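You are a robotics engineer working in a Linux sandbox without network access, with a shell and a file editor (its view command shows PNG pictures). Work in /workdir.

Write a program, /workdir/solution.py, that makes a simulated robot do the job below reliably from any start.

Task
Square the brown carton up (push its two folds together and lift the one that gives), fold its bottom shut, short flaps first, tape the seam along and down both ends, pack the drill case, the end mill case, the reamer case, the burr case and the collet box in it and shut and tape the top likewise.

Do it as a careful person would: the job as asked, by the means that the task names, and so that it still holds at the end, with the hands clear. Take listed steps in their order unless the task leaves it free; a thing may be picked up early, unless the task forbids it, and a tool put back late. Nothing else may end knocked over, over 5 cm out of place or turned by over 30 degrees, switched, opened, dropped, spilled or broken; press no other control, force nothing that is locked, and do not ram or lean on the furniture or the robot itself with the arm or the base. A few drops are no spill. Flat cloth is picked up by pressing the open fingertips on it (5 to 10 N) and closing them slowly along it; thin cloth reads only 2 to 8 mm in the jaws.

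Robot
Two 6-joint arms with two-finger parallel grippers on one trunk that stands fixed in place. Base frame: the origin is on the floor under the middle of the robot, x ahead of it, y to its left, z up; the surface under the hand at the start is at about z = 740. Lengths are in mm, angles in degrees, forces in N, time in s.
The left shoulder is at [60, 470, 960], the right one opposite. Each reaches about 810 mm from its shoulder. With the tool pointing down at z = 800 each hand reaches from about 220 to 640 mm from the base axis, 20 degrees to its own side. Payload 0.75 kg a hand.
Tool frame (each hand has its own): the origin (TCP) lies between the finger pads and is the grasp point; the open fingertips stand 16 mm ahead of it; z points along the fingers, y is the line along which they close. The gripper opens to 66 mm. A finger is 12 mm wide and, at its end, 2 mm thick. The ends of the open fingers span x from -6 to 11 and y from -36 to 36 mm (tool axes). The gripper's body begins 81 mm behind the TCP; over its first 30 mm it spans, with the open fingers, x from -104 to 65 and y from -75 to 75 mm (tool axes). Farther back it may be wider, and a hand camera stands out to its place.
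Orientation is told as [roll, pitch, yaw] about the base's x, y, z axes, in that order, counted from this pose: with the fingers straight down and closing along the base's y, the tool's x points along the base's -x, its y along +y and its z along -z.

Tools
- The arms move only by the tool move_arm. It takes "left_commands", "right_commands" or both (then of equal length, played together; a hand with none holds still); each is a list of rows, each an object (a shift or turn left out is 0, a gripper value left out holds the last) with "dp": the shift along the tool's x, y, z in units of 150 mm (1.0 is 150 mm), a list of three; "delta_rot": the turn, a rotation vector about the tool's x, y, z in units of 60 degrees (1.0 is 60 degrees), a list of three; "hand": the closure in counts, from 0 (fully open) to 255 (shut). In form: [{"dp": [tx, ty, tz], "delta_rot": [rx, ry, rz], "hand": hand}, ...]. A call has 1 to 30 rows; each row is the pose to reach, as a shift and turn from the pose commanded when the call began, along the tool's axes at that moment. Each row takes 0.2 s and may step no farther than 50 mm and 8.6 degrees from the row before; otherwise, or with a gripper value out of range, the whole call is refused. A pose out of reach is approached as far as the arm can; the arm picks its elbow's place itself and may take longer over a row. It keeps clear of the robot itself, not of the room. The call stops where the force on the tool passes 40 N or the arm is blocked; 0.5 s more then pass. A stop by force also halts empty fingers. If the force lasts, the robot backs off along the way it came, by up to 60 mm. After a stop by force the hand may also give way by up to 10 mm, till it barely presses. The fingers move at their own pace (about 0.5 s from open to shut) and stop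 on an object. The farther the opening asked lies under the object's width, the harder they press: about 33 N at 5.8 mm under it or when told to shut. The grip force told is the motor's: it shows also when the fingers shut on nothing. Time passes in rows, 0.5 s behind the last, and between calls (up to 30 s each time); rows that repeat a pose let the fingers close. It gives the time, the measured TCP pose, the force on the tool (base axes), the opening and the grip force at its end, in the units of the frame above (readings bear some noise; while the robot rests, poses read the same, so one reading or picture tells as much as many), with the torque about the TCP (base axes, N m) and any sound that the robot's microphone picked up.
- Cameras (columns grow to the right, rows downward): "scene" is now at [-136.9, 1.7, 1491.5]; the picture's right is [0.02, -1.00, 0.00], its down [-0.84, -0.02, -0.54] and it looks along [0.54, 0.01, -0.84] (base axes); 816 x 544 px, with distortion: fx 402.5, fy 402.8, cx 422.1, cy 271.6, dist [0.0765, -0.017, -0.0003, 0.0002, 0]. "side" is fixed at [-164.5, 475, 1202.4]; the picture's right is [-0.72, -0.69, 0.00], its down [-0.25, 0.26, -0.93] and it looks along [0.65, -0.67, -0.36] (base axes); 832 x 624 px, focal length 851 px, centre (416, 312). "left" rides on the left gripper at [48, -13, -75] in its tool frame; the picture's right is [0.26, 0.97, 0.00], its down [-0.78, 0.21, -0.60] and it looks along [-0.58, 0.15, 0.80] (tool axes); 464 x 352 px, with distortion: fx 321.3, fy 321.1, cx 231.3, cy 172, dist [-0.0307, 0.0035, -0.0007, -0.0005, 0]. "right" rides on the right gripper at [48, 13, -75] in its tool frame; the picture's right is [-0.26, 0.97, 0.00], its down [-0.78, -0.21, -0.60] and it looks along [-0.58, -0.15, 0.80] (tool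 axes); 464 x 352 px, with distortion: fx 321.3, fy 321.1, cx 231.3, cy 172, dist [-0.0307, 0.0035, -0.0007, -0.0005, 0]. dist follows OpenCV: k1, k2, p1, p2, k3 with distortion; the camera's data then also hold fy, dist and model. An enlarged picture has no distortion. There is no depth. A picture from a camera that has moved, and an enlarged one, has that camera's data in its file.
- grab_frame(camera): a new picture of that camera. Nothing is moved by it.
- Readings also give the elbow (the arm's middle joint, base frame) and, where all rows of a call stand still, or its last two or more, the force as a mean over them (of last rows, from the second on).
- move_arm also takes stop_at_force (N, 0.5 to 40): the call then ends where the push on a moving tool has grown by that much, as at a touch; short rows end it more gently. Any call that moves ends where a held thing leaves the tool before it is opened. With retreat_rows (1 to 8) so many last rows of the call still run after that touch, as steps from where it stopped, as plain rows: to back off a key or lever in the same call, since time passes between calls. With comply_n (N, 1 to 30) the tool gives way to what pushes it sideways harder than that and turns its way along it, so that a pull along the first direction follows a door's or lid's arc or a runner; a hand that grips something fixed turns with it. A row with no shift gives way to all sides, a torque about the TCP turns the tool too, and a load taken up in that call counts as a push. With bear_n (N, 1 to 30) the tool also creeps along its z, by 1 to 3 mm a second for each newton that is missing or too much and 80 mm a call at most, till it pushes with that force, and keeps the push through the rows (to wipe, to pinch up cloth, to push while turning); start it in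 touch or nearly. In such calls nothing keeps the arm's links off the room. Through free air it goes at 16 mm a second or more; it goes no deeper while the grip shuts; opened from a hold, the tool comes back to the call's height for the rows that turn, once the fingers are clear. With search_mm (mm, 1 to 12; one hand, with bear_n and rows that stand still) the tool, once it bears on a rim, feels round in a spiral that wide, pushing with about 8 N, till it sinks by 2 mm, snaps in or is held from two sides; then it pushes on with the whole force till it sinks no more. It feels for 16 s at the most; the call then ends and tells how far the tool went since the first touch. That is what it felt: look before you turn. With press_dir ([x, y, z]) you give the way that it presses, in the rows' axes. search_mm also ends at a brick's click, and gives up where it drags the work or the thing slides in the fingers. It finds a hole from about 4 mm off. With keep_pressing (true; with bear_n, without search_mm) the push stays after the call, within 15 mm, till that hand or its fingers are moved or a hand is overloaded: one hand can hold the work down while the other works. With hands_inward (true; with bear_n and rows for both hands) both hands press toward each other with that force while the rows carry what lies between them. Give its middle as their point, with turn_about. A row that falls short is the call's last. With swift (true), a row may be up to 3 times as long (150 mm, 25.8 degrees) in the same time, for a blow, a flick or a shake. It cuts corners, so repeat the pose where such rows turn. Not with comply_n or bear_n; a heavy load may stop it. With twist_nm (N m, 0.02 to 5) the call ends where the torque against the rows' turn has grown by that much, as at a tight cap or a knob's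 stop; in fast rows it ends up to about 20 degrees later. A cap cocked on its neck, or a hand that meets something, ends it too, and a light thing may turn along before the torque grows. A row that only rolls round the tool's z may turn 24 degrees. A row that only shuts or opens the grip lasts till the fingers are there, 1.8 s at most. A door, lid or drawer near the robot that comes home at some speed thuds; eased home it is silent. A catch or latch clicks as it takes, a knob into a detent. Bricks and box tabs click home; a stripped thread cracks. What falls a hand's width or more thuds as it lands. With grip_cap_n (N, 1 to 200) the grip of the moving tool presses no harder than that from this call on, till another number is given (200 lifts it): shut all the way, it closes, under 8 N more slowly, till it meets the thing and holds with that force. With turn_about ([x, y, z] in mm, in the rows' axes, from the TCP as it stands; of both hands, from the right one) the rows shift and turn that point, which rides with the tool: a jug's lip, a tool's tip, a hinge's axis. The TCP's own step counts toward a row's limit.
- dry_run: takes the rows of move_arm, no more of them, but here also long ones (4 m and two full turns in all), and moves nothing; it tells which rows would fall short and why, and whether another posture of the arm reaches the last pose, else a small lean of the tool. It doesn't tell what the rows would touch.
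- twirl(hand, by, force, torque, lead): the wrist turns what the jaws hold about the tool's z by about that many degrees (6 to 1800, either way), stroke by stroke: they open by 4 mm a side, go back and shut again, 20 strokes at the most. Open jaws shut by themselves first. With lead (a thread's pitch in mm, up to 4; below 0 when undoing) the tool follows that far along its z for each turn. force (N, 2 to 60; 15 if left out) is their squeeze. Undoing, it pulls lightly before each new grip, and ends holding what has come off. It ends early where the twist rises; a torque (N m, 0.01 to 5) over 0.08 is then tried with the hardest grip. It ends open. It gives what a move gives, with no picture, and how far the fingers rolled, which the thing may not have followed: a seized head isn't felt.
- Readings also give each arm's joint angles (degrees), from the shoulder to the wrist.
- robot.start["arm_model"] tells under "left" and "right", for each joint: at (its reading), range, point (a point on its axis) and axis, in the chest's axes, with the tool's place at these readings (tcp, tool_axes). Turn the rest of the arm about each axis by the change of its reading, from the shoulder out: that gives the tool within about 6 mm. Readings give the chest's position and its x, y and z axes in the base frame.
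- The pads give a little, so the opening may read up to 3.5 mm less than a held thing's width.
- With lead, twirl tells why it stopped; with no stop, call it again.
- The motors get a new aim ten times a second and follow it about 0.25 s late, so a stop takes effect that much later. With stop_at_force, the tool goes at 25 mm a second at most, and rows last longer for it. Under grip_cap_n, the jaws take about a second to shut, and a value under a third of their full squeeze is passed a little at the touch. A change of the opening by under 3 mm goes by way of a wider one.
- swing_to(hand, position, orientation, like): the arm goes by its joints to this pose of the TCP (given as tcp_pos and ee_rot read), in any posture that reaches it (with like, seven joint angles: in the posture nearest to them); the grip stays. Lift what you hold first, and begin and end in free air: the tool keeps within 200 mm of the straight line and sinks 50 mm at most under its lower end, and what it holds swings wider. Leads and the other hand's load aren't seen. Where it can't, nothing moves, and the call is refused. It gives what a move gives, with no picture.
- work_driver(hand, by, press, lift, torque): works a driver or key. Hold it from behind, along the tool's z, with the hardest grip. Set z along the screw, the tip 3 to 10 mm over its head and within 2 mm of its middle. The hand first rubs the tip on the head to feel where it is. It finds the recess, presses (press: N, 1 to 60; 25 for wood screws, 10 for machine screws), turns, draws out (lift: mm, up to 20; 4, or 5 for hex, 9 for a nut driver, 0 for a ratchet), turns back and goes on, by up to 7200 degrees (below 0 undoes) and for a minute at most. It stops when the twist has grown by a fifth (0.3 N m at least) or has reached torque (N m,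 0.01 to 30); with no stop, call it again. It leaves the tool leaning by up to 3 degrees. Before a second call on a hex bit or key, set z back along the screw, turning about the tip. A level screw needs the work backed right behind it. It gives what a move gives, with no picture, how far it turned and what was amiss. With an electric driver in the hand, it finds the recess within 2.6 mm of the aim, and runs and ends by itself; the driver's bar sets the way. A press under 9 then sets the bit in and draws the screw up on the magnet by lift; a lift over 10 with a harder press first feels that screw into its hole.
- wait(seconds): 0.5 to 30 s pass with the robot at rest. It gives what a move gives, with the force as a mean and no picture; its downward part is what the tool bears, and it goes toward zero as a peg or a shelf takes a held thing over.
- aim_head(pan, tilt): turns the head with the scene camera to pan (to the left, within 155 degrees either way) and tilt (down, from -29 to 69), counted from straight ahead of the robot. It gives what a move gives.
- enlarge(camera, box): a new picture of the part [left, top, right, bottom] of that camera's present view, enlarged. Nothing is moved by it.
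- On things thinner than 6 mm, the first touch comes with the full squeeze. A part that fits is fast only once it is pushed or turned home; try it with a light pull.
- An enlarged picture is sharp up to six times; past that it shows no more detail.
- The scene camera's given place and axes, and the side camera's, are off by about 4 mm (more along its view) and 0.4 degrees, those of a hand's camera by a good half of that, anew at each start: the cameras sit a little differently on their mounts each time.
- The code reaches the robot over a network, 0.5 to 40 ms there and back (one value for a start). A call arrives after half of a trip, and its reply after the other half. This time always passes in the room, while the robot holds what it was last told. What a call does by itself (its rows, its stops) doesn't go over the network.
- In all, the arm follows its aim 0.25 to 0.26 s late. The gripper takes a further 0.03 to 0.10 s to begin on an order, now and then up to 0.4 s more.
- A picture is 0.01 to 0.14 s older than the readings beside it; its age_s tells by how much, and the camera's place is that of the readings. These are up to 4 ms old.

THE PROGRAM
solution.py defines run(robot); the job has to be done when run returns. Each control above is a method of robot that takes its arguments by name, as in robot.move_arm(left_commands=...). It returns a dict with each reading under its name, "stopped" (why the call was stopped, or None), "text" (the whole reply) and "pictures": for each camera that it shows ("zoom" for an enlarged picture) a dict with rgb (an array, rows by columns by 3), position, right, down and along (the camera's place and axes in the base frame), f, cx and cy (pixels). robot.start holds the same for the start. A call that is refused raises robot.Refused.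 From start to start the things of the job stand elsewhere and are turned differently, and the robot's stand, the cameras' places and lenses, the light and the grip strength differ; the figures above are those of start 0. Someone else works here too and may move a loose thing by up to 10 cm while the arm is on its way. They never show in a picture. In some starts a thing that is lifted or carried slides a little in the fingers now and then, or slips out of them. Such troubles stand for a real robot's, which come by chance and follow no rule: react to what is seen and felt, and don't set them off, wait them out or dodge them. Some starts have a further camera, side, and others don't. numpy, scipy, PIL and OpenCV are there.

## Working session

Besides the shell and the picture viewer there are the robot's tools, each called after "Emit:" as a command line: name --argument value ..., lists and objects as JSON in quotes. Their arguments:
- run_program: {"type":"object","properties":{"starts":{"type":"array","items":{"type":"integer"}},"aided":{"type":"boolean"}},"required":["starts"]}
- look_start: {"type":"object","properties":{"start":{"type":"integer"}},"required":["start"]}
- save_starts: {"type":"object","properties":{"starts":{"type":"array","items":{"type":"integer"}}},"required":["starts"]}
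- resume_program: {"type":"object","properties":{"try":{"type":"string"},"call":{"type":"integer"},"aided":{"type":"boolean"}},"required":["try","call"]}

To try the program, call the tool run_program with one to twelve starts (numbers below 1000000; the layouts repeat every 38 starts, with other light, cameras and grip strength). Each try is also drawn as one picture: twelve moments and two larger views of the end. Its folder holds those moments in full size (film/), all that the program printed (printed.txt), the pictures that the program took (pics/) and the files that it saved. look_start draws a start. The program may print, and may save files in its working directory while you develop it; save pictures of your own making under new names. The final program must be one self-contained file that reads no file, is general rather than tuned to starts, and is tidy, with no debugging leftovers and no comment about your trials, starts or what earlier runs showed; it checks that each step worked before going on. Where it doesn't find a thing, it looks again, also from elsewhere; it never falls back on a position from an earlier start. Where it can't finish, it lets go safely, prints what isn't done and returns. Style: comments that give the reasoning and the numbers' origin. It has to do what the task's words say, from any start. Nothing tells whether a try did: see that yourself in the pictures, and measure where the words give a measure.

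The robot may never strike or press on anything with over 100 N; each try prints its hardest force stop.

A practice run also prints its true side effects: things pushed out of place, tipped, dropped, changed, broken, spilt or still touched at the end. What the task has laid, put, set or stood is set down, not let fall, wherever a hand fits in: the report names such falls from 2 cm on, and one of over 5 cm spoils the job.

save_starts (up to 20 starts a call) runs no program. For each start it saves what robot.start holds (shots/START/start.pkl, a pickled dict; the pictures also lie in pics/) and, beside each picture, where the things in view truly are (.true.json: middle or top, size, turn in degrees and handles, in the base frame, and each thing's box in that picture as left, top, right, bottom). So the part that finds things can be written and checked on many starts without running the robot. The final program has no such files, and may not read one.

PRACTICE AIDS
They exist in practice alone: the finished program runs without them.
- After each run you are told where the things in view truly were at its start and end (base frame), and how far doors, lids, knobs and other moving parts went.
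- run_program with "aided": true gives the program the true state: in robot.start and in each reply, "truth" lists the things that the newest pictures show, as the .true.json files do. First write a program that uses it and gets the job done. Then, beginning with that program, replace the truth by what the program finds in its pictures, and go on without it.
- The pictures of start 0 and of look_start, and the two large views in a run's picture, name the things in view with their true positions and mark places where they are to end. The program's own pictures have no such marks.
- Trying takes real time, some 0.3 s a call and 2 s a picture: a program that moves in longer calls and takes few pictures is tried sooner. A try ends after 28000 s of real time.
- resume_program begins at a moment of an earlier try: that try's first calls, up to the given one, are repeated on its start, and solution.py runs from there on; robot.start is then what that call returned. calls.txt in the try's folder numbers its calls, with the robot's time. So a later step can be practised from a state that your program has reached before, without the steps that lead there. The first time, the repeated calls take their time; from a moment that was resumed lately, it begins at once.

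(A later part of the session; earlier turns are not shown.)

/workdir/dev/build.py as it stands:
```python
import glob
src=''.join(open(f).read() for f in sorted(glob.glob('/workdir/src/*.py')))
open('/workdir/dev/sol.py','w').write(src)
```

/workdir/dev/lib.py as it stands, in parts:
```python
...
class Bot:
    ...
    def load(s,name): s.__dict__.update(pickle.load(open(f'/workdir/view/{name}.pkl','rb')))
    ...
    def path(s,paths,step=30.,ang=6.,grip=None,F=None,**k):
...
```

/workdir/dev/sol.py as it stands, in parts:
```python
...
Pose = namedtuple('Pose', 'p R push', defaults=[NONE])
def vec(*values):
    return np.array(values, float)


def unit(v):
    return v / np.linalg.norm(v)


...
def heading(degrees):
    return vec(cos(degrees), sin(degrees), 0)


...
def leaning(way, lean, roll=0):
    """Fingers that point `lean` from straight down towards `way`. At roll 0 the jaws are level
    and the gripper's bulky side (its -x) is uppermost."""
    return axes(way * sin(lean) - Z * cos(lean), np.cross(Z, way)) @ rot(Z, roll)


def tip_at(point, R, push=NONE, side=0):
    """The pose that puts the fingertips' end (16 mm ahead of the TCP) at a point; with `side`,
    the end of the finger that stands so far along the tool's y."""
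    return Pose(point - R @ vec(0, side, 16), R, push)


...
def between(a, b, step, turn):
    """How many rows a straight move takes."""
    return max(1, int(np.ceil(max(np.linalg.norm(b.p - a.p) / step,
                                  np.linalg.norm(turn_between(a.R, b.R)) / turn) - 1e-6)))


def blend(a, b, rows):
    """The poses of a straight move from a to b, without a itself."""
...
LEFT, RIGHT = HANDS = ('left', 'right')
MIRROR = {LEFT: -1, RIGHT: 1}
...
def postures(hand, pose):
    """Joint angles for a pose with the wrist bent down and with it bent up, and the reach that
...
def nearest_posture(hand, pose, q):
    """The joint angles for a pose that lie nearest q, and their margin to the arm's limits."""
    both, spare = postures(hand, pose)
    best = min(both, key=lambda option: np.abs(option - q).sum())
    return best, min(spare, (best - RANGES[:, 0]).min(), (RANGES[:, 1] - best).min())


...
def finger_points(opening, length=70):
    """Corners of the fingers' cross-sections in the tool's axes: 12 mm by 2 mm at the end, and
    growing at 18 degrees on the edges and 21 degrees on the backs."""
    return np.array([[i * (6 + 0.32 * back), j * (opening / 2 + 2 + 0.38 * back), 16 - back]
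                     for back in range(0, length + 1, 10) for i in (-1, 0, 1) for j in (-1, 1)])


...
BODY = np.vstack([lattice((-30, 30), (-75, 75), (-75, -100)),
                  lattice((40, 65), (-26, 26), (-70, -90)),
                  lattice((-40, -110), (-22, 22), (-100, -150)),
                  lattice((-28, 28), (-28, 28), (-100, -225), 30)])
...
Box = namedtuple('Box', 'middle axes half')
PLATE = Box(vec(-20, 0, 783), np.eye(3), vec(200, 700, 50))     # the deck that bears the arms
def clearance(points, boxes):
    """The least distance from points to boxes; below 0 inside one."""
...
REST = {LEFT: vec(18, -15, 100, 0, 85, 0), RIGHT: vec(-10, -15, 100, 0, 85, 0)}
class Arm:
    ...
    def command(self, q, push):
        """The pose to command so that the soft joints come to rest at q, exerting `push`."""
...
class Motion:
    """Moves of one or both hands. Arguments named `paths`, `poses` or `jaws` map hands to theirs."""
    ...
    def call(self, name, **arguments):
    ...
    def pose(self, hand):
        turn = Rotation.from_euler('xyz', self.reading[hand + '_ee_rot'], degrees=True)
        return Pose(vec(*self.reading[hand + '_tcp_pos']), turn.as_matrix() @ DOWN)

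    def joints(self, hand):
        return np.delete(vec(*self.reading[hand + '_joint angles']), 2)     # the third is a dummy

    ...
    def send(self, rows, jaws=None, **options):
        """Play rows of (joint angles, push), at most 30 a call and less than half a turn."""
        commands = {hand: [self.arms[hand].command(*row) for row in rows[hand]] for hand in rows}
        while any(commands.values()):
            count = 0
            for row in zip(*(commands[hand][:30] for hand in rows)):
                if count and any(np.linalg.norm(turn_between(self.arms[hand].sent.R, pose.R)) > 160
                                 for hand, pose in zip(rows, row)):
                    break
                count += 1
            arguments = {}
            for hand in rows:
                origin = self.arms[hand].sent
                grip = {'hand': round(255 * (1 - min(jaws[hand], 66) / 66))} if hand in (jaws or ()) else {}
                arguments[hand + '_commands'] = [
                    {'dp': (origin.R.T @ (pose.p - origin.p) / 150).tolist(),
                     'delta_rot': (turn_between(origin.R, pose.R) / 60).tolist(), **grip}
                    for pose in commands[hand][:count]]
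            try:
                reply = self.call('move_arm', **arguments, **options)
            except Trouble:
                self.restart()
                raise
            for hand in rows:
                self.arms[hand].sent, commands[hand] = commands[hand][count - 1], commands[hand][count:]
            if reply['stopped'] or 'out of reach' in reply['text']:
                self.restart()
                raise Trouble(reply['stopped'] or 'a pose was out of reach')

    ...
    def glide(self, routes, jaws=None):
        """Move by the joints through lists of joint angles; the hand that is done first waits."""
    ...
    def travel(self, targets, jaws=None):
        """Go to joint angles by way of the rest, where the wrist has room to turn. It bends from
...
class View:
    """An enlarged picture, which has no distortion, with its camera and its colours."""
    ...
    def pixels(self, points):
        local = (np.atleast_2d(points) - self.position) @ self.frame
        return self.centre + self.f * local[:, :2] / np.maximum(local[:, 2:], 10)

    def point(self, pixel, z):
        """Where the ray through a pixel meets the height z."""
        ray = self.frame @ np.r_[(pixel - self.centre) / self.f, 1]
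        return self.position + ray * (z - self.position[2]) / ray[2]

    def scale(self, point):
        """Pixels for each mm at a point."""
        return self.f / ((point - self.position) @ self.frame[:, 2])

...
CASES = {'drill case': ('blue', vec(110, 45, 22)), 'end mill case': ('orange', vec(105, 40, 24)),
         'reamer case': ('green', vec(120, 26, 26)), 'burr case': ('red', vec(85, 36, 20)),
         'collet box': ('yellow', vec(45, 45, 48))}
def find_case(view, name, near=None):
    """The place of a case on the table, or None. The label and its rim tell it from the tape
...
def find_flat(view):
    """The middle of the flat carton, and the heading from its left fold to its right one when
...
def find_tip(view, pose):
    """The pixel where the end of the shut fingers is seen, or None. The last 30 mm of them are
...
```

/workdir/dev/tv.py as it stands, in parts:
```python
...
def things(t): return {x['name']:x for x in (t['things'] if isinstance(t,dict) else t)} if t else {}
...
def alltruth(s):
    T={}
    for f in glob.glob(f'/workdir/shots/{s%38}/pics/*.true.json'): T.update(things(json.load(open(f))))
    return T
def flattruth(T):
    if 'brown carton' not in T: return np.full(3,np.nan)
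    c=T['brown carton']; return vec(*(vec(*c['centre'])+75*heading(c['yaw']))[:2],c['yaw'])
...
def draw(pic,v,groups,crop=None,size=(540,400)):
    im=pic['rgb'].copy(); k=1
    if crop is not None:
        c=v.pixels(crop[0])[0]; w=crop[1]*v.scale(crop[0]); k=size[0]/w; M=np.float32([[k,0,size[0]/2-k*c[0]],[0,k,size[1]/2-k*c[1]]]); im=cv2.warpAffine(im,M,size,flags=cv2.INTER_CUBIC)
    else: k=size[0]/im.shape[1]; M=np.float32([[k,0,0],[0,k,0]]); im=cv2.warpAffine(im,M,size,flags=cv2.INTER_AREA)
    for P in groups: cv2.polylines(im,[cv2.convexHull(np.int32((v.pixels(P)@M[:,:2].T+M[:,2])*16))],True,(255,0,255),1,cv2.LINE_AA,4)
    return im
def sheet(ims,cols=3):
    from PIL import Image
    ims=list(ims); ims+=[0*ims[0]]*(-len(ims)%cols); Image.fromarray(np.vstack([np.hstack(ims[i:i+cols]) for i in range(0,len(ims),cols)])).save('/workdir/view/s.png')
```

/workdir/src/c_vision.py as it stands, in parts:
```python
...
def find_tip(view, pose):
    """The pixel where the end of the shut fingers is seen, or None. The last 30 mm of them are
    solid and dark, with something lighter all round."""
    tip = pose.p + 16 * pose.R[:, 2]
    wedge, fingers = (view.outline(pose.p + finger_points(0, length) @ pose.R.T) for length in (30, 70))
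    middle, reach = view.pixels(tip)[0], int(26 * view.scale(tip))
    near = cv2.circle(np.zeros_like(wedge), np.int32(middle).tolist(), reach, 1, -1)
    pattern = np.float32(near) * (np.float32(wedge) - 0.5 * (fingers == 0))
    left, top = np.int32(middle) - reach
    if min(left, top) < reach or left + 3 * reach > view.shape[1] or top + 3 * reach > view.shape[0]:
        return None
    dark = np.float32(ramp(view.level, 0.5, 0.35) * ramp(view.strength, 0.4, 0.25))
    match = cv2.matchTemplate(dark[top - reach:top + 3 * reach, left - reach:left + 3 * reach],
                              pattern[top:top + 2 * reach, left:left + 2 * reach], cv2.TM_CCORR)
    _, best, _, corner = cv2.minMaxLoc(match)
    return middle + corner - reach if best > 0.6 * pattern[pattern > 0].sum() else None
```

View /workdir/view/s.png

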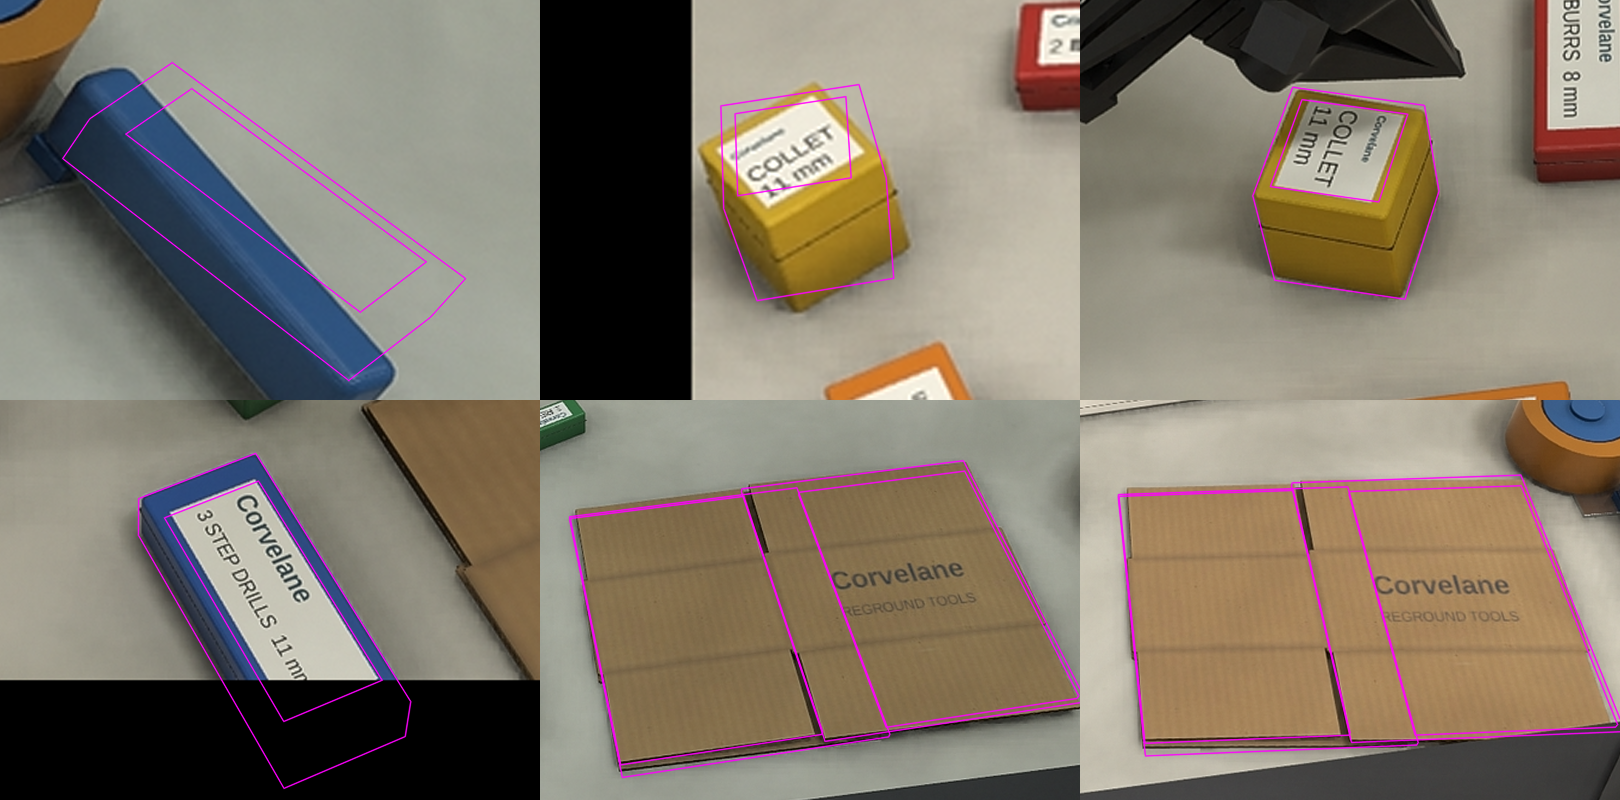

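```bash
cd /workdir; sed -i 's/pattern = np.float32(near) \* (np.float32(wedge) - 0.5 \* (fingers == 0))/pattern = np.float32(near * (wedge - 0.5 * (fingers == 0)))/' src/c_vision.py; python3 dev/build.py; python3 dev/t1.py && echo ok
```

```text
5 mount [1.3 3.2 2.4] [-0.16, -0.12, -0.19]
   tips0 left [330.  40. 830.] ('raw', array([-2.1,  2.9]), 'true cam', array([-8.8,  2.9]))
   tips0 right [ 328. -200.  830.] ('raw', array([6.7, 0.6]), 'true cam', array([0.9, 2.5]))
   tips1 left [428.  18. 830.] ('raw', array([2. , 1.8]), 'true cam', array([-5.6,  2.3]))
   tips1 right [ 449. -160.  832.] ('raw', array([ 1.2, -4.2]), 'true cam', array([-5.9, -2. ]))
   tips2 left [329.  59. 831.] ('raw', array([ -4.9, -10.9]), 'true cam', array([-11.5, -10.9]))
   tips2 right [ 377. -131.  830.] ('raw', array([ 0.7, -5.4]), 'true cam', array([-5.8, -3.7]))
15 mount [-0.2 -0.5  2.1] [0.02, -0.03, -0.1]
   tips0 left [329.  41. 828.] ('raw', array([-7. ,  0.2]), 'true cam', array([-6. ,  0.3]))
   tips0 right [ 328. -200.  831.] ('raw', array([-9.5,  2. ]), 'true cam', array([-8. ,  2.4]))
   tips1 left [428.  21. 831.] ('raw', array([-7.3,  0.6]), 'true cam', array([-6.4,  0.9]))
   tips1 right [ 450. -158.  832.] ('raw', array([-8.5, -1.9]), 'true cam', array([-7.2, -1.3]))
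   tips2 left [330.  60. 830.] ('raw', array([-14.4,  -7. ]), 'true cam', array([-13.5,  -7. ]))
   tips2 right [ 379. -130.  831.] ('raw', array([-7.5,  3.3]), 'true cam', array([-6.2,  3.8]))
16 mount [ 3.6  2.  -2.5] [-0.09, 0.01, 0.07]
   tips0 left [329.  41. 827.] ('raw', array([3.8, 5.6]), 'true cam', array([-0.9,  2.6]))
   tips0 right [ 328. -200.  833.] ('raw', array([20.1, -6.6]), 'true cam', array([15.1, -9.5]))
   tips1 left [428.  21. 832.] ('raw', array([3.6, 4.2]), 'true cam', array([-1.2,  1.1]))
   tips1 right [ 448. -160.  832.] ('raw', array([15.6, -3.7]), 'true cam', array([10.4, -6.8]))
   tips2 left [329.  60. 830.] ('raw', array([-11. ,  -1.9]), 'true cam', array([-15.6,  -4.9]))
   tips2 right [ 381. -129.  829.] ('raw', array([ 7.2, -1.1]), 'true cam', array([ 2.2, -4.2]))
ok
```

View /workdir/view/s.png

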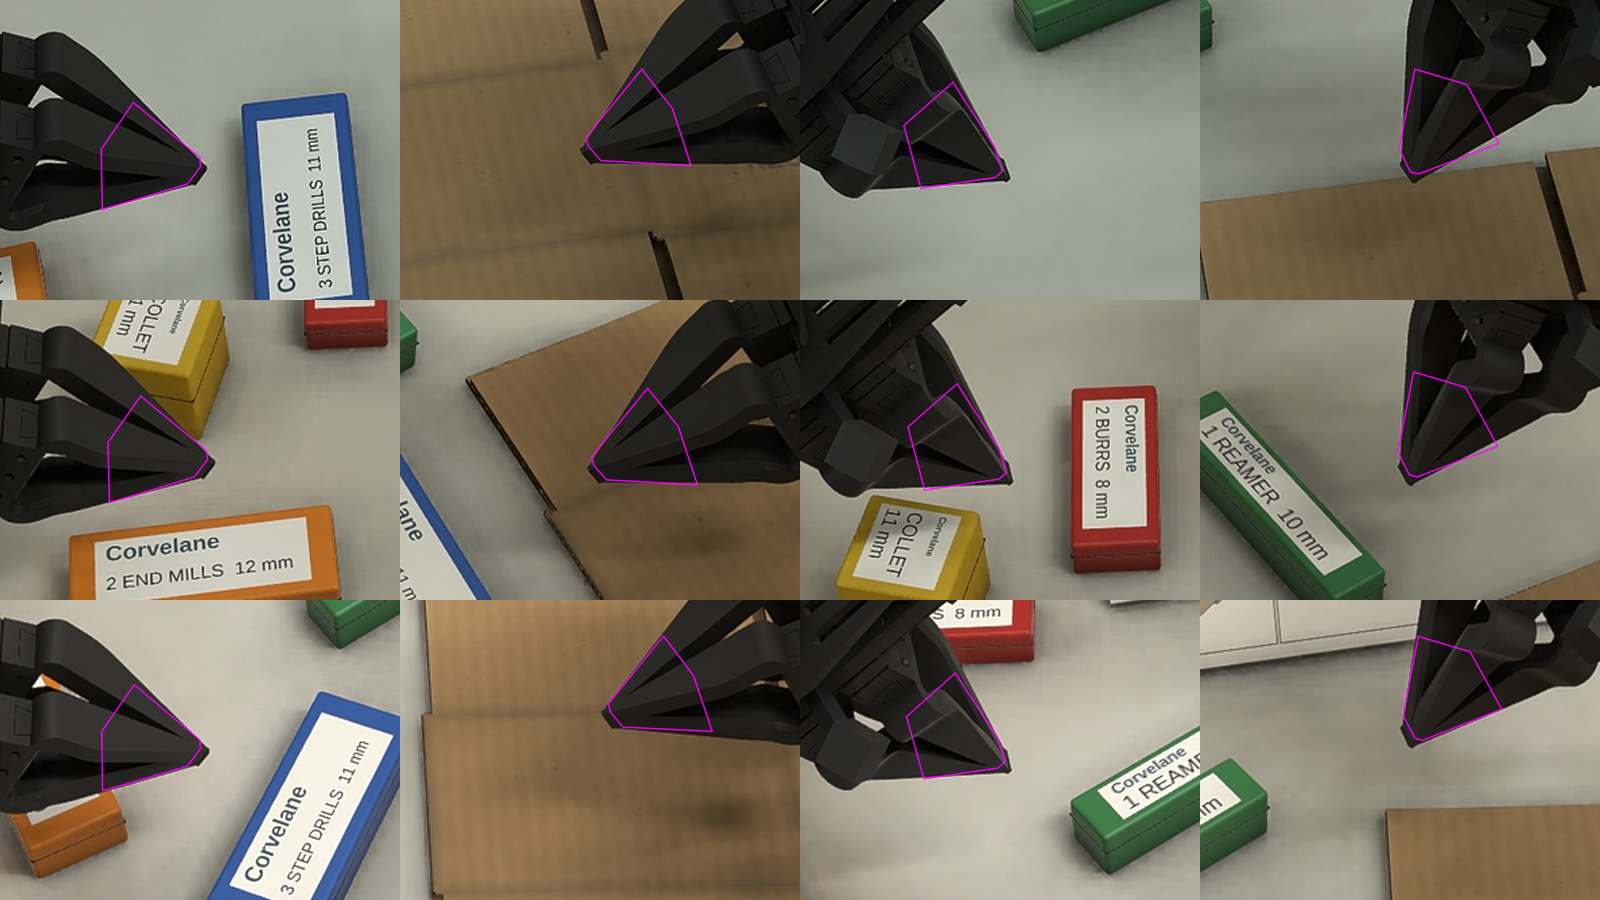

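```bash
cd /workdir; python3 - <<'EOF'
s=open('src/b_arms.py').read()
s=s.replace("""        commands = {hand: [self.arms[hand].command(*row) for row in rows[hand]] for hand in rows}
        while any""","""        commands = {hand: [] for hand in rows}
        last = [self.arms[hand].sent for hand in rows]
        for row in zip(*rows.values()):
            poses = [self.arms[hand].command(*wish) for hand, wish in zip(rows, row)]
            count = max(between(a, b, 49, 8.5) for a, b in zip(last, poses))    # a row's limits
            for hand, a, b in zip(rows, last, poses):
                commands[hand] += blend(a, b, count)
            last = poses
        while any""")
open('src/b_arms.py','w').write(s)
EOF
python3 dev/build.py; ls shots/*/pics/000_side.png | cut -d/ -f2 | sort -n | tr '\n' ' '
cat > solution.py <<'EOF'
import sys; sys.path.insert(0,'/workdir/dev')
from sol import *
import pickle
def run(robot):
    m=Motion(robot); out=[]; rng=np.random.default_rng(1)
    m.glide({h:[np.r_[m.arms[h].q[0],REST[h][1:3],m.arms[h].q[3:]],REST[h]] for h in HANDS},jaws={h:0 for h in HANDS})
    m.call('aim_head',pan=-8,tilt=50)
    cams={c:m.call('grab_frame',camera=c)['pictures'][c] for c in ('scene','side')}
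    def shot(tag,c,P,size):
        pic=cams[c]; d=P-pic['position']; z=d@pic['along']; u=pic['cx']+pic['f']*(d@pic['right'])/z; v=pic['cy']+pic['f']*(d@pic['down'])/z; H,W=pic['rgb'].shape[:2]; w=min(W,size/z*pic['f']); hh=w*H/W
        l=np.clip(u-w/2,0,W-w); t=np.clip(v-hh/2,0,H-hh)
        r=m.call('enlarge',camera=c,box=[int(l),int(t),int(l+w),int(t+hh)])
        out.append((tag,c,r['pictures']['zoom'],r.get('truth'),{h:(m.pose(h).p,m.pose(h).R,m.joints(h)) for h in HANDS}))
    for P,s in ((vec(450,100,750),800),(vec(420,-200,750),800),(vec(480,-570,760),750)): shot('things','scene',P,s)
    shot('things','side',vec(450,-50,750),900)
    def seen(P):
        tip=P.p+16*P.R[:,2]; B=P.p+np.vstack([BODY,finger_points(0)[24:]])@P.R.T
        for c in cams:
            r=unit(cams[c]['position']-tip); d=B-tip
            if np.linalg.norm(d-np.outer(d@r,r),axis=1).min()<(22 if c=='scene' else 14): return False
        return True
    def pick(h,sg):
        while True:
            tp=vec(rng.uniform(320,500),-60+(-MIRROR[h])*rng.uniform(60,130),rng.uniform(850,930))
            P=tip_at(tp,leaning(heading(MIRROR[h]*rng.uniform(20,130)),rng.uniform(25,85),rng.uniform(-180,180)))
            q=postures(h,P)[0][sg<0]
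            if nearest_posture(h,P,q)[1]>10 and abs(q[4])>15 and seen(P) and clearance(P.p+BODY@P.R.T,[PLATE,Box(vec(400,0,700),np.eye(3),vec(900,900,110)),Box(vec(800,0,800),np.eye(3),vec(220,900,220))])>10: return q
    for k in range(16):
        m.travel({h:pick(h,-1 if k>10 else 1) for h in HANDS})
        for c in cams: shot('tips',c,(m.pose(LEFT).p+m.pose(RIGHT).p)/2,520)
    pickle.dump(out,open('cal.pkl','wb'))
EOF
```

```text
0 1 2 3 4 5 6 7 8 9 10 11 12 13 14 15 16 17 18 19 20 21 22 23 24 25 26 27 28 29 30 31 32 33 34 35 36 37 
```

```bash
cd /workdir; python3 - <<'EOF'
s=open('solution.py').read()
s=s.replace("        m.travel({h:pick(h,-1 if k>10 else 1) for h in HANDS})\n","        try: m.travel({h:pick(h,-1 if k>10 else 1) for h in HANDS})\n        except Trouble as e: print(k,e)\n")
open('solution.py','w').write(s)
EOF
```

```text
(no output)
```

Emit:
run_program --starts '[5,15,16,25]' --aided true

```text
start 5: the program ran to its end; ended at 194 s after 75 calls; force stops 0; side effects: none; picture: runs/045_start5/film.png
truly, at the start (base frame, mm): brown carton middle [385.0, -185.0, 742.0], turned -90.0 degrees; drill case middle [345.0, 5.0, 751.0], turned 0.0 degrees; brown carton inside top [343.0, -185.0, 818.0], turned -90.0 degrees; end mill case middle [316.0, 162.0, 752.0], turned 98.0 degrees; reamer case middle [591.0, -49.0, 753.0], turned 111.0 degrees; burr case middle [532.0, 224.0, 750.0], turned -44.0 degrees; collet box middle [395.0, 214.0, 764.0], turned -60.0 degrees; brown carton back wall middle [385.0, -335.0, 751.0], turned to 178.0 degrees (shut 90.0, open 0.0); brown carton back top flap middle [471.0, -335.0, 751.0], turned to 0.0 degrees (shut 90.0, open 0.0); brown carton back bottom flap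 middle [299.0, -335.0, 751.0], turned to 0.0 degrees (shut 90.0, open 0.0); brown carton left wall middle [385.0, -160.0, 748.0], turned to 2.0 degrees (shut 90.0, open 0.0); brown carton front top flap middle [471.0, -185.0, 742.0], turned to 0.0 degrees (shut 90.0, open 0.0); brown carton right bottom flap middle [303.0, -360.0, 744.0], turned to -0.0 degrees (shut 90.0, open 0.0); brown carton left top flap middle [467.0, -160.0, 748.0], turned to 0.0 degrees (shut 90.0, open 0.0); brown carton front bottom flap middle [299.0, -185.0, 742.0], turned to 0.0 degrees (shut 90.0, open 0.0); brown carton left bottom flap middle [303.0, -160.0, 748.0], turned to 0.0 degrees (shut 90.0, open 0.0)
truly, at the end (base frame, mm): brown carton middle [385.0, -185.0, 742.0], turned -90.0 degrees; drill case middle [345.0, 5.0, 751.0], turned 0.0 degrees; brown carton inside top [343.0, -185.0, 818.0], turned -90.0 degrees; end mill case middle [316.0, 162.0, 752.0], turned 98.0 degrees; reamer case middle [591.0, -49.0, 753.0], turned 111.0 degrees; burr case middle [532.0, 224.0, 750.0], turned -44.0 degrees; collet box middle [395.0, 214.0, 764.0], turned -60.0 degrees; brown carton left wall middle [385.0, -160.0, 748.0], turned to 2.0 degrees (shut 90.0, open 0.0); brown carton left bottom flap middle [303.0, -160.0, 748.0], turned to 0.0 degrees (shut 90.0, open 0.0); brown carton front bottom flap middle [299.0, -185.0, 742.0], turned to 0.0 degrees (shut 90.0, open 0.0); brown carton left top flap middle [467.0, -160.0, 748.0], turned to 0.0 degrees (shut 90.0, open 0.0); brown carton front top flap middle [471.0, -185.0, 742.0], turned to 0.0 degrees (shut 90.0, open 0.0); brown carton back wall middle [385.0, -335.0, 751.0], turned to 178.0 degrees (shut 90.0, open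 0.0); brown carton back bottom flap middle [299.0, -335.0, 751.0], turned to 0.0 degrees (shut 90.0, open 0.0); brown carton right bottom flap middle [303.0, -360.0, 744.0], turned to -0.0 degrees (shut 90.0, open 0.0); brown carton back top flap middle [471.0, -335.0, 751.0], turned to 0.0 degrees (shut 90.0, open 0.0)
truly, parts that move: brown carton back wall turns from 90 (shut) to 0 (open) degrees: 178 at the start, 178 to 178 on the way, 178 at the end; brown carton back top flap turns from 90 (shut) to 0 (open) degrees: 0 at the start, 0 to 0 on the way, 0 at the end; brown carton back bottom flap turns from 90 (shut) to 0 (open) degrees: 0 at the start, 0 to 0 on the way, 0 at the end; brown carton left wall turns from 90 (shut) to 0 (open) degrees: 2 at the start, 2 to 2 on the way, 2 at the end; brown carton front top flap turns from 90 (shut) to 0 (open) degrees: 0 at the start, 0 to 0 on the way, 0 at the end; brown carton right bottom flap turns from 90 (shut) to 0 (open) degrees: -0 at the start, -0 to -0 on the way, -0 at the end; brown carton left top flap turns from 90 (shut) to 0 (open) degrees: 0 at the start, 0 to 0 on the way, 0 at the end; brown carton front bottom flap turns from 90 (shut) to 0 (open) degrees: 0 at the start, 0 to 0 on the way, 0 at the end

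start 15: the program ran to its end; ended at 175 s after 72 calls; force stops 0; side effects: none; picture: runs/045_start15/film.png
truly, at the start (base frame, mm): brown carton middle [345.0, -305.0, 742.0], turned -73.0 degrees; drill case middle [347.0, -126.0, 751.0], turned -163.0 degrees; brown carton inside top [304.0, -317.0, 818.0], turned -73.0 degrees; end mill case middle [320.0, 48.0, 752.0], turned -90.0 degrees; reamer case middle [494.0, -118.0, 753.0], turned -154.0 degrees; burr case middle [475.0, -22.0, 750.0], turned 175.0 degrees; collet box middle [421.0, 61.0, 764.0], turned 160.0 degrees; brown carton back bottom flap middle [306.0, -473.0, 751.0], turned to 0.0 degrees (shut 90.0, open 0.0); brown carton right bottom flap middle [317.0, -496.0, 744.0], turned to -0.0 degrees (shut 90.0, open 0.0); brown carton back wall middle [389.0, -448.0, 751.0], turned to 178.0 degrees (shut 90.0, open 0.0); brown carton right wall middle [396.0, -472.0, 744.0], turned to 2.0 degrees (shut 90.0, open 0.0); brown carton front bottom flap middle [262.0, -330.0, 742.0], turned to 0.0 degrees (shut 90.0, open 0.0); brown carton back top flap middle [471.0, -423.0, 751.0], turned to 0.0 degrees (shut 90.0, open 0.0); blue tape gun middle [385.0, -641.0, 769.0], turned 7.0 degrees; brown carton left bottom flap middle [258.0, -305.0, 748.0], turned to 0.0 degrees (shut 90.0, open 0.0); brown carton right top flap middle [475.0, -448.0, 744.0], turned to -0.0 degrees (shut 90.0, open 0.0)
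truly, at the end (base frame, mm): brown carton middle [345.0, -305.0, 742.0], turned -73.0 degrees; drill case middle [347.0, -126.0, 751.0], turned -163.0 degrees; brown carton inside top [304.0, -317.0, 818.0], turned -73.0 degrees; end mill case middle [320.0, 48.0, 752.0], turned -90.0 degrees; reamer case middle [494.0, -118.0, 753.0], turned -154.0 degrees; burr case middle [475.0, -22.0, 750.0], turned 175.0 degrees; collet box middle [421.0, 61.0, 764.0], turned 160.0 degrees; brown carton left top flap middle [416.0, -256.0, 748.0], turned to 0.0 degrees (shut 90.0, open 0.0); brown carton front top flap middle [427.0, -279.0, 742.0], turned to 0.0 degrees (shut 90.0, open 0.0); brown carton left wall middle [337.0, -281.0, 748.0], turned to 2.0 degrees (shut 90.0, open 0.0); brown carton left bottom flap middle [258.0, -305.0, 748.0], turned to 0.0 degrees (shut 90.0, open 0.0); taped white parcel middle [770.0, 50.0, 790.0], turned -86.0 degrees; brown carton back top flap middle [471.0, -423.0, 751.0], turned to 0.0 degrees (shut 90.0, open 0.0); brown carton front bottom flap middle [262.0, -330.0, 742.0], turned to 0.0 degrees (shut 90.0, open 0.0); brown carton right top flap middle [475.0, -448.0, 744.0], turned to -0.0 degrees (shut 90.0, open 0.0); brown carton back wall middle [389.0, -448.0, 751.0], turned to 178.0 degrees (shut 90.0, open 0.0)
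truly, parts that move: brown carton back bottom flap turns from 90 (shut) to 0 (open) degrees: 0 at the start, 0 to 0 on the way, 0 at the end; brown carton right bottom flap turns from 90 (shut) to 0 (open) degrees: -0 at the start, -0 to -0 on the way, -0 at the end; brown carton back wall turns from 90 (shut) to 0 (open) degrees: 178 at the start, 178 to 178 on the way, 178 at the end; brown carton right wall turns from 90 (shut) to 0 (open) degrees: 2 at the start, 2 to 2 on the way, 2 at the end; brown carton front bottom flap turns from 90 (shut) to 0 (open) degrees: 0 at the start, 0 to 0 on the way, 0 at the end; brown carton back top flap turns from 90 (shut) to 0 (open) degrees: 0 at the start, 0 to 0 on the way, 0 at the end; brown carton left bottom flap turns from 90 (shut) to 0 (open) degrees: 0 at the start, 0 to 0 on the way, 0 at the end; brown carton right top flap turns from 90 (shut) to 0 (open) degrees: -0 at the start, -0 to -0 on the way, -0 at the end

start 16: the program ran to its end; ended at 173 s after 73 calls; force stops 0; side effects: none; picture: runs/045_start16/film.png
truly, at the start (base frame, mm): drill case middle [339.0, 3.0, 751.0], turned -29.0 degrees; brown carton inside top [317.0, -241.0, 818.0], turned -98.0 degrees; end mill case middle [390.0, 116.0, 752.0], turned 20.0 degrees; reamer case middle [473.0, -60.0, 753.0], turned -60.0 degrees; burr case middle [575.0, 49.0, 750.0], turned -95.0 degrees; collet box middle [511.0, 161.0, 764.0], turned -57.0 degrees; brown carton left wall middle [362.0, -222.0, 748.0], turned to 2.0 degrees (shut 90.0, open 0.0); brown carton left bottom flap middle [281.0, -211.0, 748.0], turned to 0.0 degrees (shut 90.0, open 0.0); brown carton left top flap middle [444.0, -234.0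, 748.0], turned to 0.0 degrees (shut 90.0, open 0.0); brown carton front bottom flap middle [273.0, -235.0, 742.0], turned to 0.0 degrees (shut 90.0, open 0.0); brown carton front top flap middle [444.0, -259.0, 742.0], turned to 0.0 degrees (shut 90.0, open 0.0); brown carton back wall middle [339.0, -396.0, 751.0], turned to 178.0 degrees (shut 90.0, open 0.0); brown carton back bottom flap middle [253.0, -384.0, 751.0], turned to 0.0 degrees (shut 90.0, open 0.0); brown carton back top flap middle [424.0, -407.0, 751.0], turned to 0.0 degrees (shut 90.0, open 0.0); brown carton right wall middle [335.0, -421.0, 744.0], turned to 2.0 degrees (shut 90.0, open 0.0); brown carton right bottom flap middle [253.0, -409.0, 744.0], turned to -0.0 degrees (shut 90.0, open 0.0)
truly, at the end (base frame, mm): drill case middle [339.0, 3.0, 751.0], turned -29.0 degrees; brown carton inside top [317.0, -241.0, 818.0], turned -98.0 degrees; end mill case middle [390.0, 116.0, 752.0], turned 20.0 degrees; reamer case middle [473.0, -60.0, 753.0], turned -60.0 degrees; burr case middle [575.0, 49.0, 750.0], turned -95.0 degrees; collet box middle [511.0, 161.0, 764.0], turned -57.0 degrees; brown carton left wall middle [362.0, -222.0, 748.0], turned to 2.0 degrees (shut 90.0, open 0.0); brown carton left top flap middle [444.0, -234.0, 748.0], turned to 0.0 degrees (shut 90.0, open 0.0); brown carton left bottom flap middle [281.0, -211.0, 748.0], turned to 0.0 degrees (shut 90.0, open 0.0); brown carton front top flap middle [444.0, -259.0, 742.0], turned to 0.0 degrees (shut 90.0, open 0.0); brown carton front bottom flap middle [273.0, -235.0, 742.0], turned to 0.0 degrees (shut 90.0, open 0.0); brown carton back wall middle [339.0, -396.0, 751.0], turned to 178.0 degrees (shut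 90.0, open 0.0); brown carton back top flap middle [424.0, -407.0, 751.0], turned to 0.0 degrees (shut 90.0, open 0.0); leaflet middle [686.0, -233.0, 873.0], turned -87.0 degrees; brown carton back bottom flap middle [253.0, -384.0, 751.0], turned to 0.0 degrees (shut 90.0, open 0.0); taped white parcel middle [770.0, 150.0, 790.0], turned -86.0 degrees
truly, parts that move: brown carton left wall turns from 90 (shut) to 0 (open) degrees: 2 at the start, 2 to 2 on the way, 2 at the end; brown carton left bottom flap turns from 90 (shut) to 0 (open) degrees: 0 at the start, 0 to 0 on the way, 0 at the end; brown carton left top flap turns from 90 (shut) to 0 (open) degrees: 0 at the start, 0 to 0 on the way, 0 at the end; brown carton front bottom flap turns from 90 (shut) to 0 (open) degrees: 0 at the start, 0 to 0 on the way, 0 at the end; brown carton front top flap turns from 90 (shut) to 0 (open) degrees: 0 at the start, 0 to 0 on the way, 0 at the end; brown carton back wall turns from 90 (shut) to 0 (open) degrees: 178 at the start, 178 to 178 on the way, 178 at the end; brown carton back bottom flap turns from 90 (shut) to 0 (open) degrees: 0 at the start, 0 to 0 on the way, 0 at the end; brown carton back top flap turns from 90 (shut) to 0 (open) degrees: 0 at the start, 0 to 0 on the way, 0 at the end

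start 25: the program ran to its end; ended at 197 s after 75 calls; force stops 0; side effects: none; picture: runs/045_start25/film.png
truly, at the start (base frame, mm): brown carton middle [410.0, -272.0, 742.0], turned -63.0 degrees; drill case middle [365.0, -93.0, 751.0], turned 2.0 degrees; brown carton inside top [373.0, -291.0, 818.0], turned -63.0 degrees; end mill case middle [362.0, 71.0, 752.0], turned 120.0 degrees; reamer case middle [638.0, -217.0, 753.0], turned 80.0 degrees; burr case middle [477.0, -64.0, 750.0], turned -117.0 degrees; collet box middle [502.0, 147.0, 764.0], turned 133.0 degrees; brown carton back bottom flap middle [401.0, -444.0, 751.0], turned to 0.0 degrees (shut 90.0, open 0.0); brown carton front bottom flap middle [333.0, -310.0, 742.0], turned to 0.0 degrees (shut 90.0, open 0.0); brown carton left bottom flap middle [325.0, -286.0, 748.0], turned to 0.0 degrees (shut 90.0, open 0.0); brown carton right bottom flap middle [415.0, -465.0, 744.0], turned to -0.0 degrees (shut 90.0, open 0.0); brown carton back wall middle [478.0, -406.0, 751.0], turned to 178.0 degrees (shut 90.0, open 0.0); brown carton left wall middle [399.0, -249.0, 748.0], turned to 2.0 degrees (shut 90.0, open 0.0); brown carton right wall middle [489.0, -428.0, 744.0], turned to 2.0 degrees (shut 90.0, open 0.0); brown carton left top flap middle [473.0, -212.0, 748.0], turned to 0.0 degrees (shut 90.0, open 0.0); brown carton back top flap middle [555.0, -367.0, 751.0], turned to 0.0 degrees (shut 90.0, open 0.0)
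truly, at the end (base frame, mm): brown carton middle [410.0, -272.0, 742.0], turned -63.0 degrees; drill case middle [365.0, -93.0, 751.0], turned 2.0 degrees; brown carton inside top [373.0, -291.0, 818.0], turned -63.0 degrees; end mill case middle [362.0, 71.0, 752.0], turned 120.0 degrees; reamer case middle [638.0, -217.0, 753.0], turned 80.0 degrees; burr case middle [477.0, -64.0, 750.0], turned -117.0 degrees; collet box middle [502.0, 147.0, 764.0], turned 133.0 degrees; brown carton left wall middle [399.0, -249.0, 748.0], turned to 2.0 degrees (shut 90.0, open 0.0); brown carton left bottom flap middle [325.0, -286.0, 748.0], turned to 0.0 degrees (shut 90.0, open 0.0); brown carton left top flap middle [473.0, -212.0, 748.0], turned to 0.0 degrees (shut 90.0, open 0.0); brown carton front bottom flap middle [333.0, -310.0, 742.0], turned to 0.0 degrees (shut 90.0, open 0.0); brown carton front top flap middle [488.0, -233.0, 742.0], turned to 0.0 degrees (shut 90.0, open 0.0); brown carton back wall middle [478.0, -406.0, 751.0], turned to 178.0 degrees (shut 90.0, open 0.0); brown carton back bottom flap middle [401.0, -444.0, 751.0], turned to 0.0 degrees (shut 90.0, open 0.0); brown carton back top flap middle [555.0, -367.0, 751.0], turned to 0.0 degrees (shut 90.0, open 0.0); brown carton right wall middle [489.0, -428.0, 744.0], turned to 2.0 degrees (shut 90.0, open 0.0)
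truly, parts that move: brown carton back bottom flap turns from 90 (shut) to 0 (open) degrees: 0 at the start, 0 to 0 on the way, 0 at the end; brown carton front bottom flap turns from 90 (shut) to 0 (open) degrees: 0 at the start, 0 to 0 on the way, 0 at the end; brown carton left bottom flap turns from 90 (shut) to 0 (open) degrees: 0 at the start, 0 to 0 on the way, 0 at the end; brown carton right bottom flap turns from 90 (shut) to 0 (open) degrees: -0 at the start, -0 to -0 on the way, -0 at the end; brown carton back wall turns from 90 (shut) to 0 (open) degrees: 178 at the start, 178 to 178 on the way, 178 at the end; brown carton left wall turns from 90 (shut) to 0 (open) degrees: 2 at the start, 2 to 2 on the way, 2 at the end; brown carton right wall turns from 90 (shut) to 0 (open) degrees: 2 at the start, 2 to 2 on the way, 2 at the end; brown carton left top flap turns from 90 (shut) to 0 (open) degrees: 0 at the start, 0 to 0 on the way, 0 at the end
```

```bash
cd /workdir; cat > dev/t3.py <<'EOF'
from tv import *
from scipy.optimize import least_squares
def px(pic,m,P):
    v=View.__new__(View); fr=np.column_stack([pic[k] for k in('right','down','along')]); v.position=pic['position']+fr@m[:3]; v.frame=fr@Rotation.from_rotvec(m[3:],degrees=True).as_matrix(); v.f=pic['f']; v.centre=vec(pic['cx'],pic['cy']); return v.pixels(P)[0]/v.scale(P)
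D={}; ims=[]
for s in (5,15,16,25):
    o=pickle.load(open('runs/045_start%d/cal.pkl'%s,'rb')); T=alltruth(s); [T.update(things(x[3])) for x in o]; W={'scene':View(o[1][2]).white,'side':View(o[3][2]).white}; obs=[]; tips=[]
    for tag,c,pic,_,hs in o:
        v=View(pic,W[c])
        if tag=='things':
            for n,(_,sz) in CASES.items():
                p=find_case(v,n); 
                if p is not None: P=vec(*p[:2],740+.7*sz[2]); obs.append((c,pic,px(pic,np.zeros(6),P),vec(*T[n]['centre'][:2],P[2])))
            p=find_flat(v)
            if p is not None and c=='scene' and 'brown carton' in T: obs.append((c,pic,px(pic,np.zeros(6),vec(*p[:2],746)),vec(*flattruth(T)[:2],746)))
        else:
            for h in HANDS:
                P=Pose(*hs[h][:2]); u=find_tip(v,P); tp=P.p+16*P.R[:,2]
                if u is not None:
                    tips.append((c,{k:x for k,x in pic.items() if k!='rgb'},u/v.scale(tp),h,P,hs[h][2]))
                    if s==16 and len(ims)<40: d=v.point(u,tp[2])-tp; ims.append(draw(pic,v,[P.p+d+finger_points(0,30)@P.R.T],(tp,130),(200,160)))
    D[s]=([(c,{k:x for k,x in pic.items() if k!='rgb'},u,P) for c,pic,u,P in obs],tips); print(s,len(obs),len(tips))
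pickle.dump(D,open('view/cal.pkl','wb')); sheet(ims,8)
EOF
python3 dev/t3.py
```

```text
5 14 63
15 15 48
16 12 54
25 14 34
```

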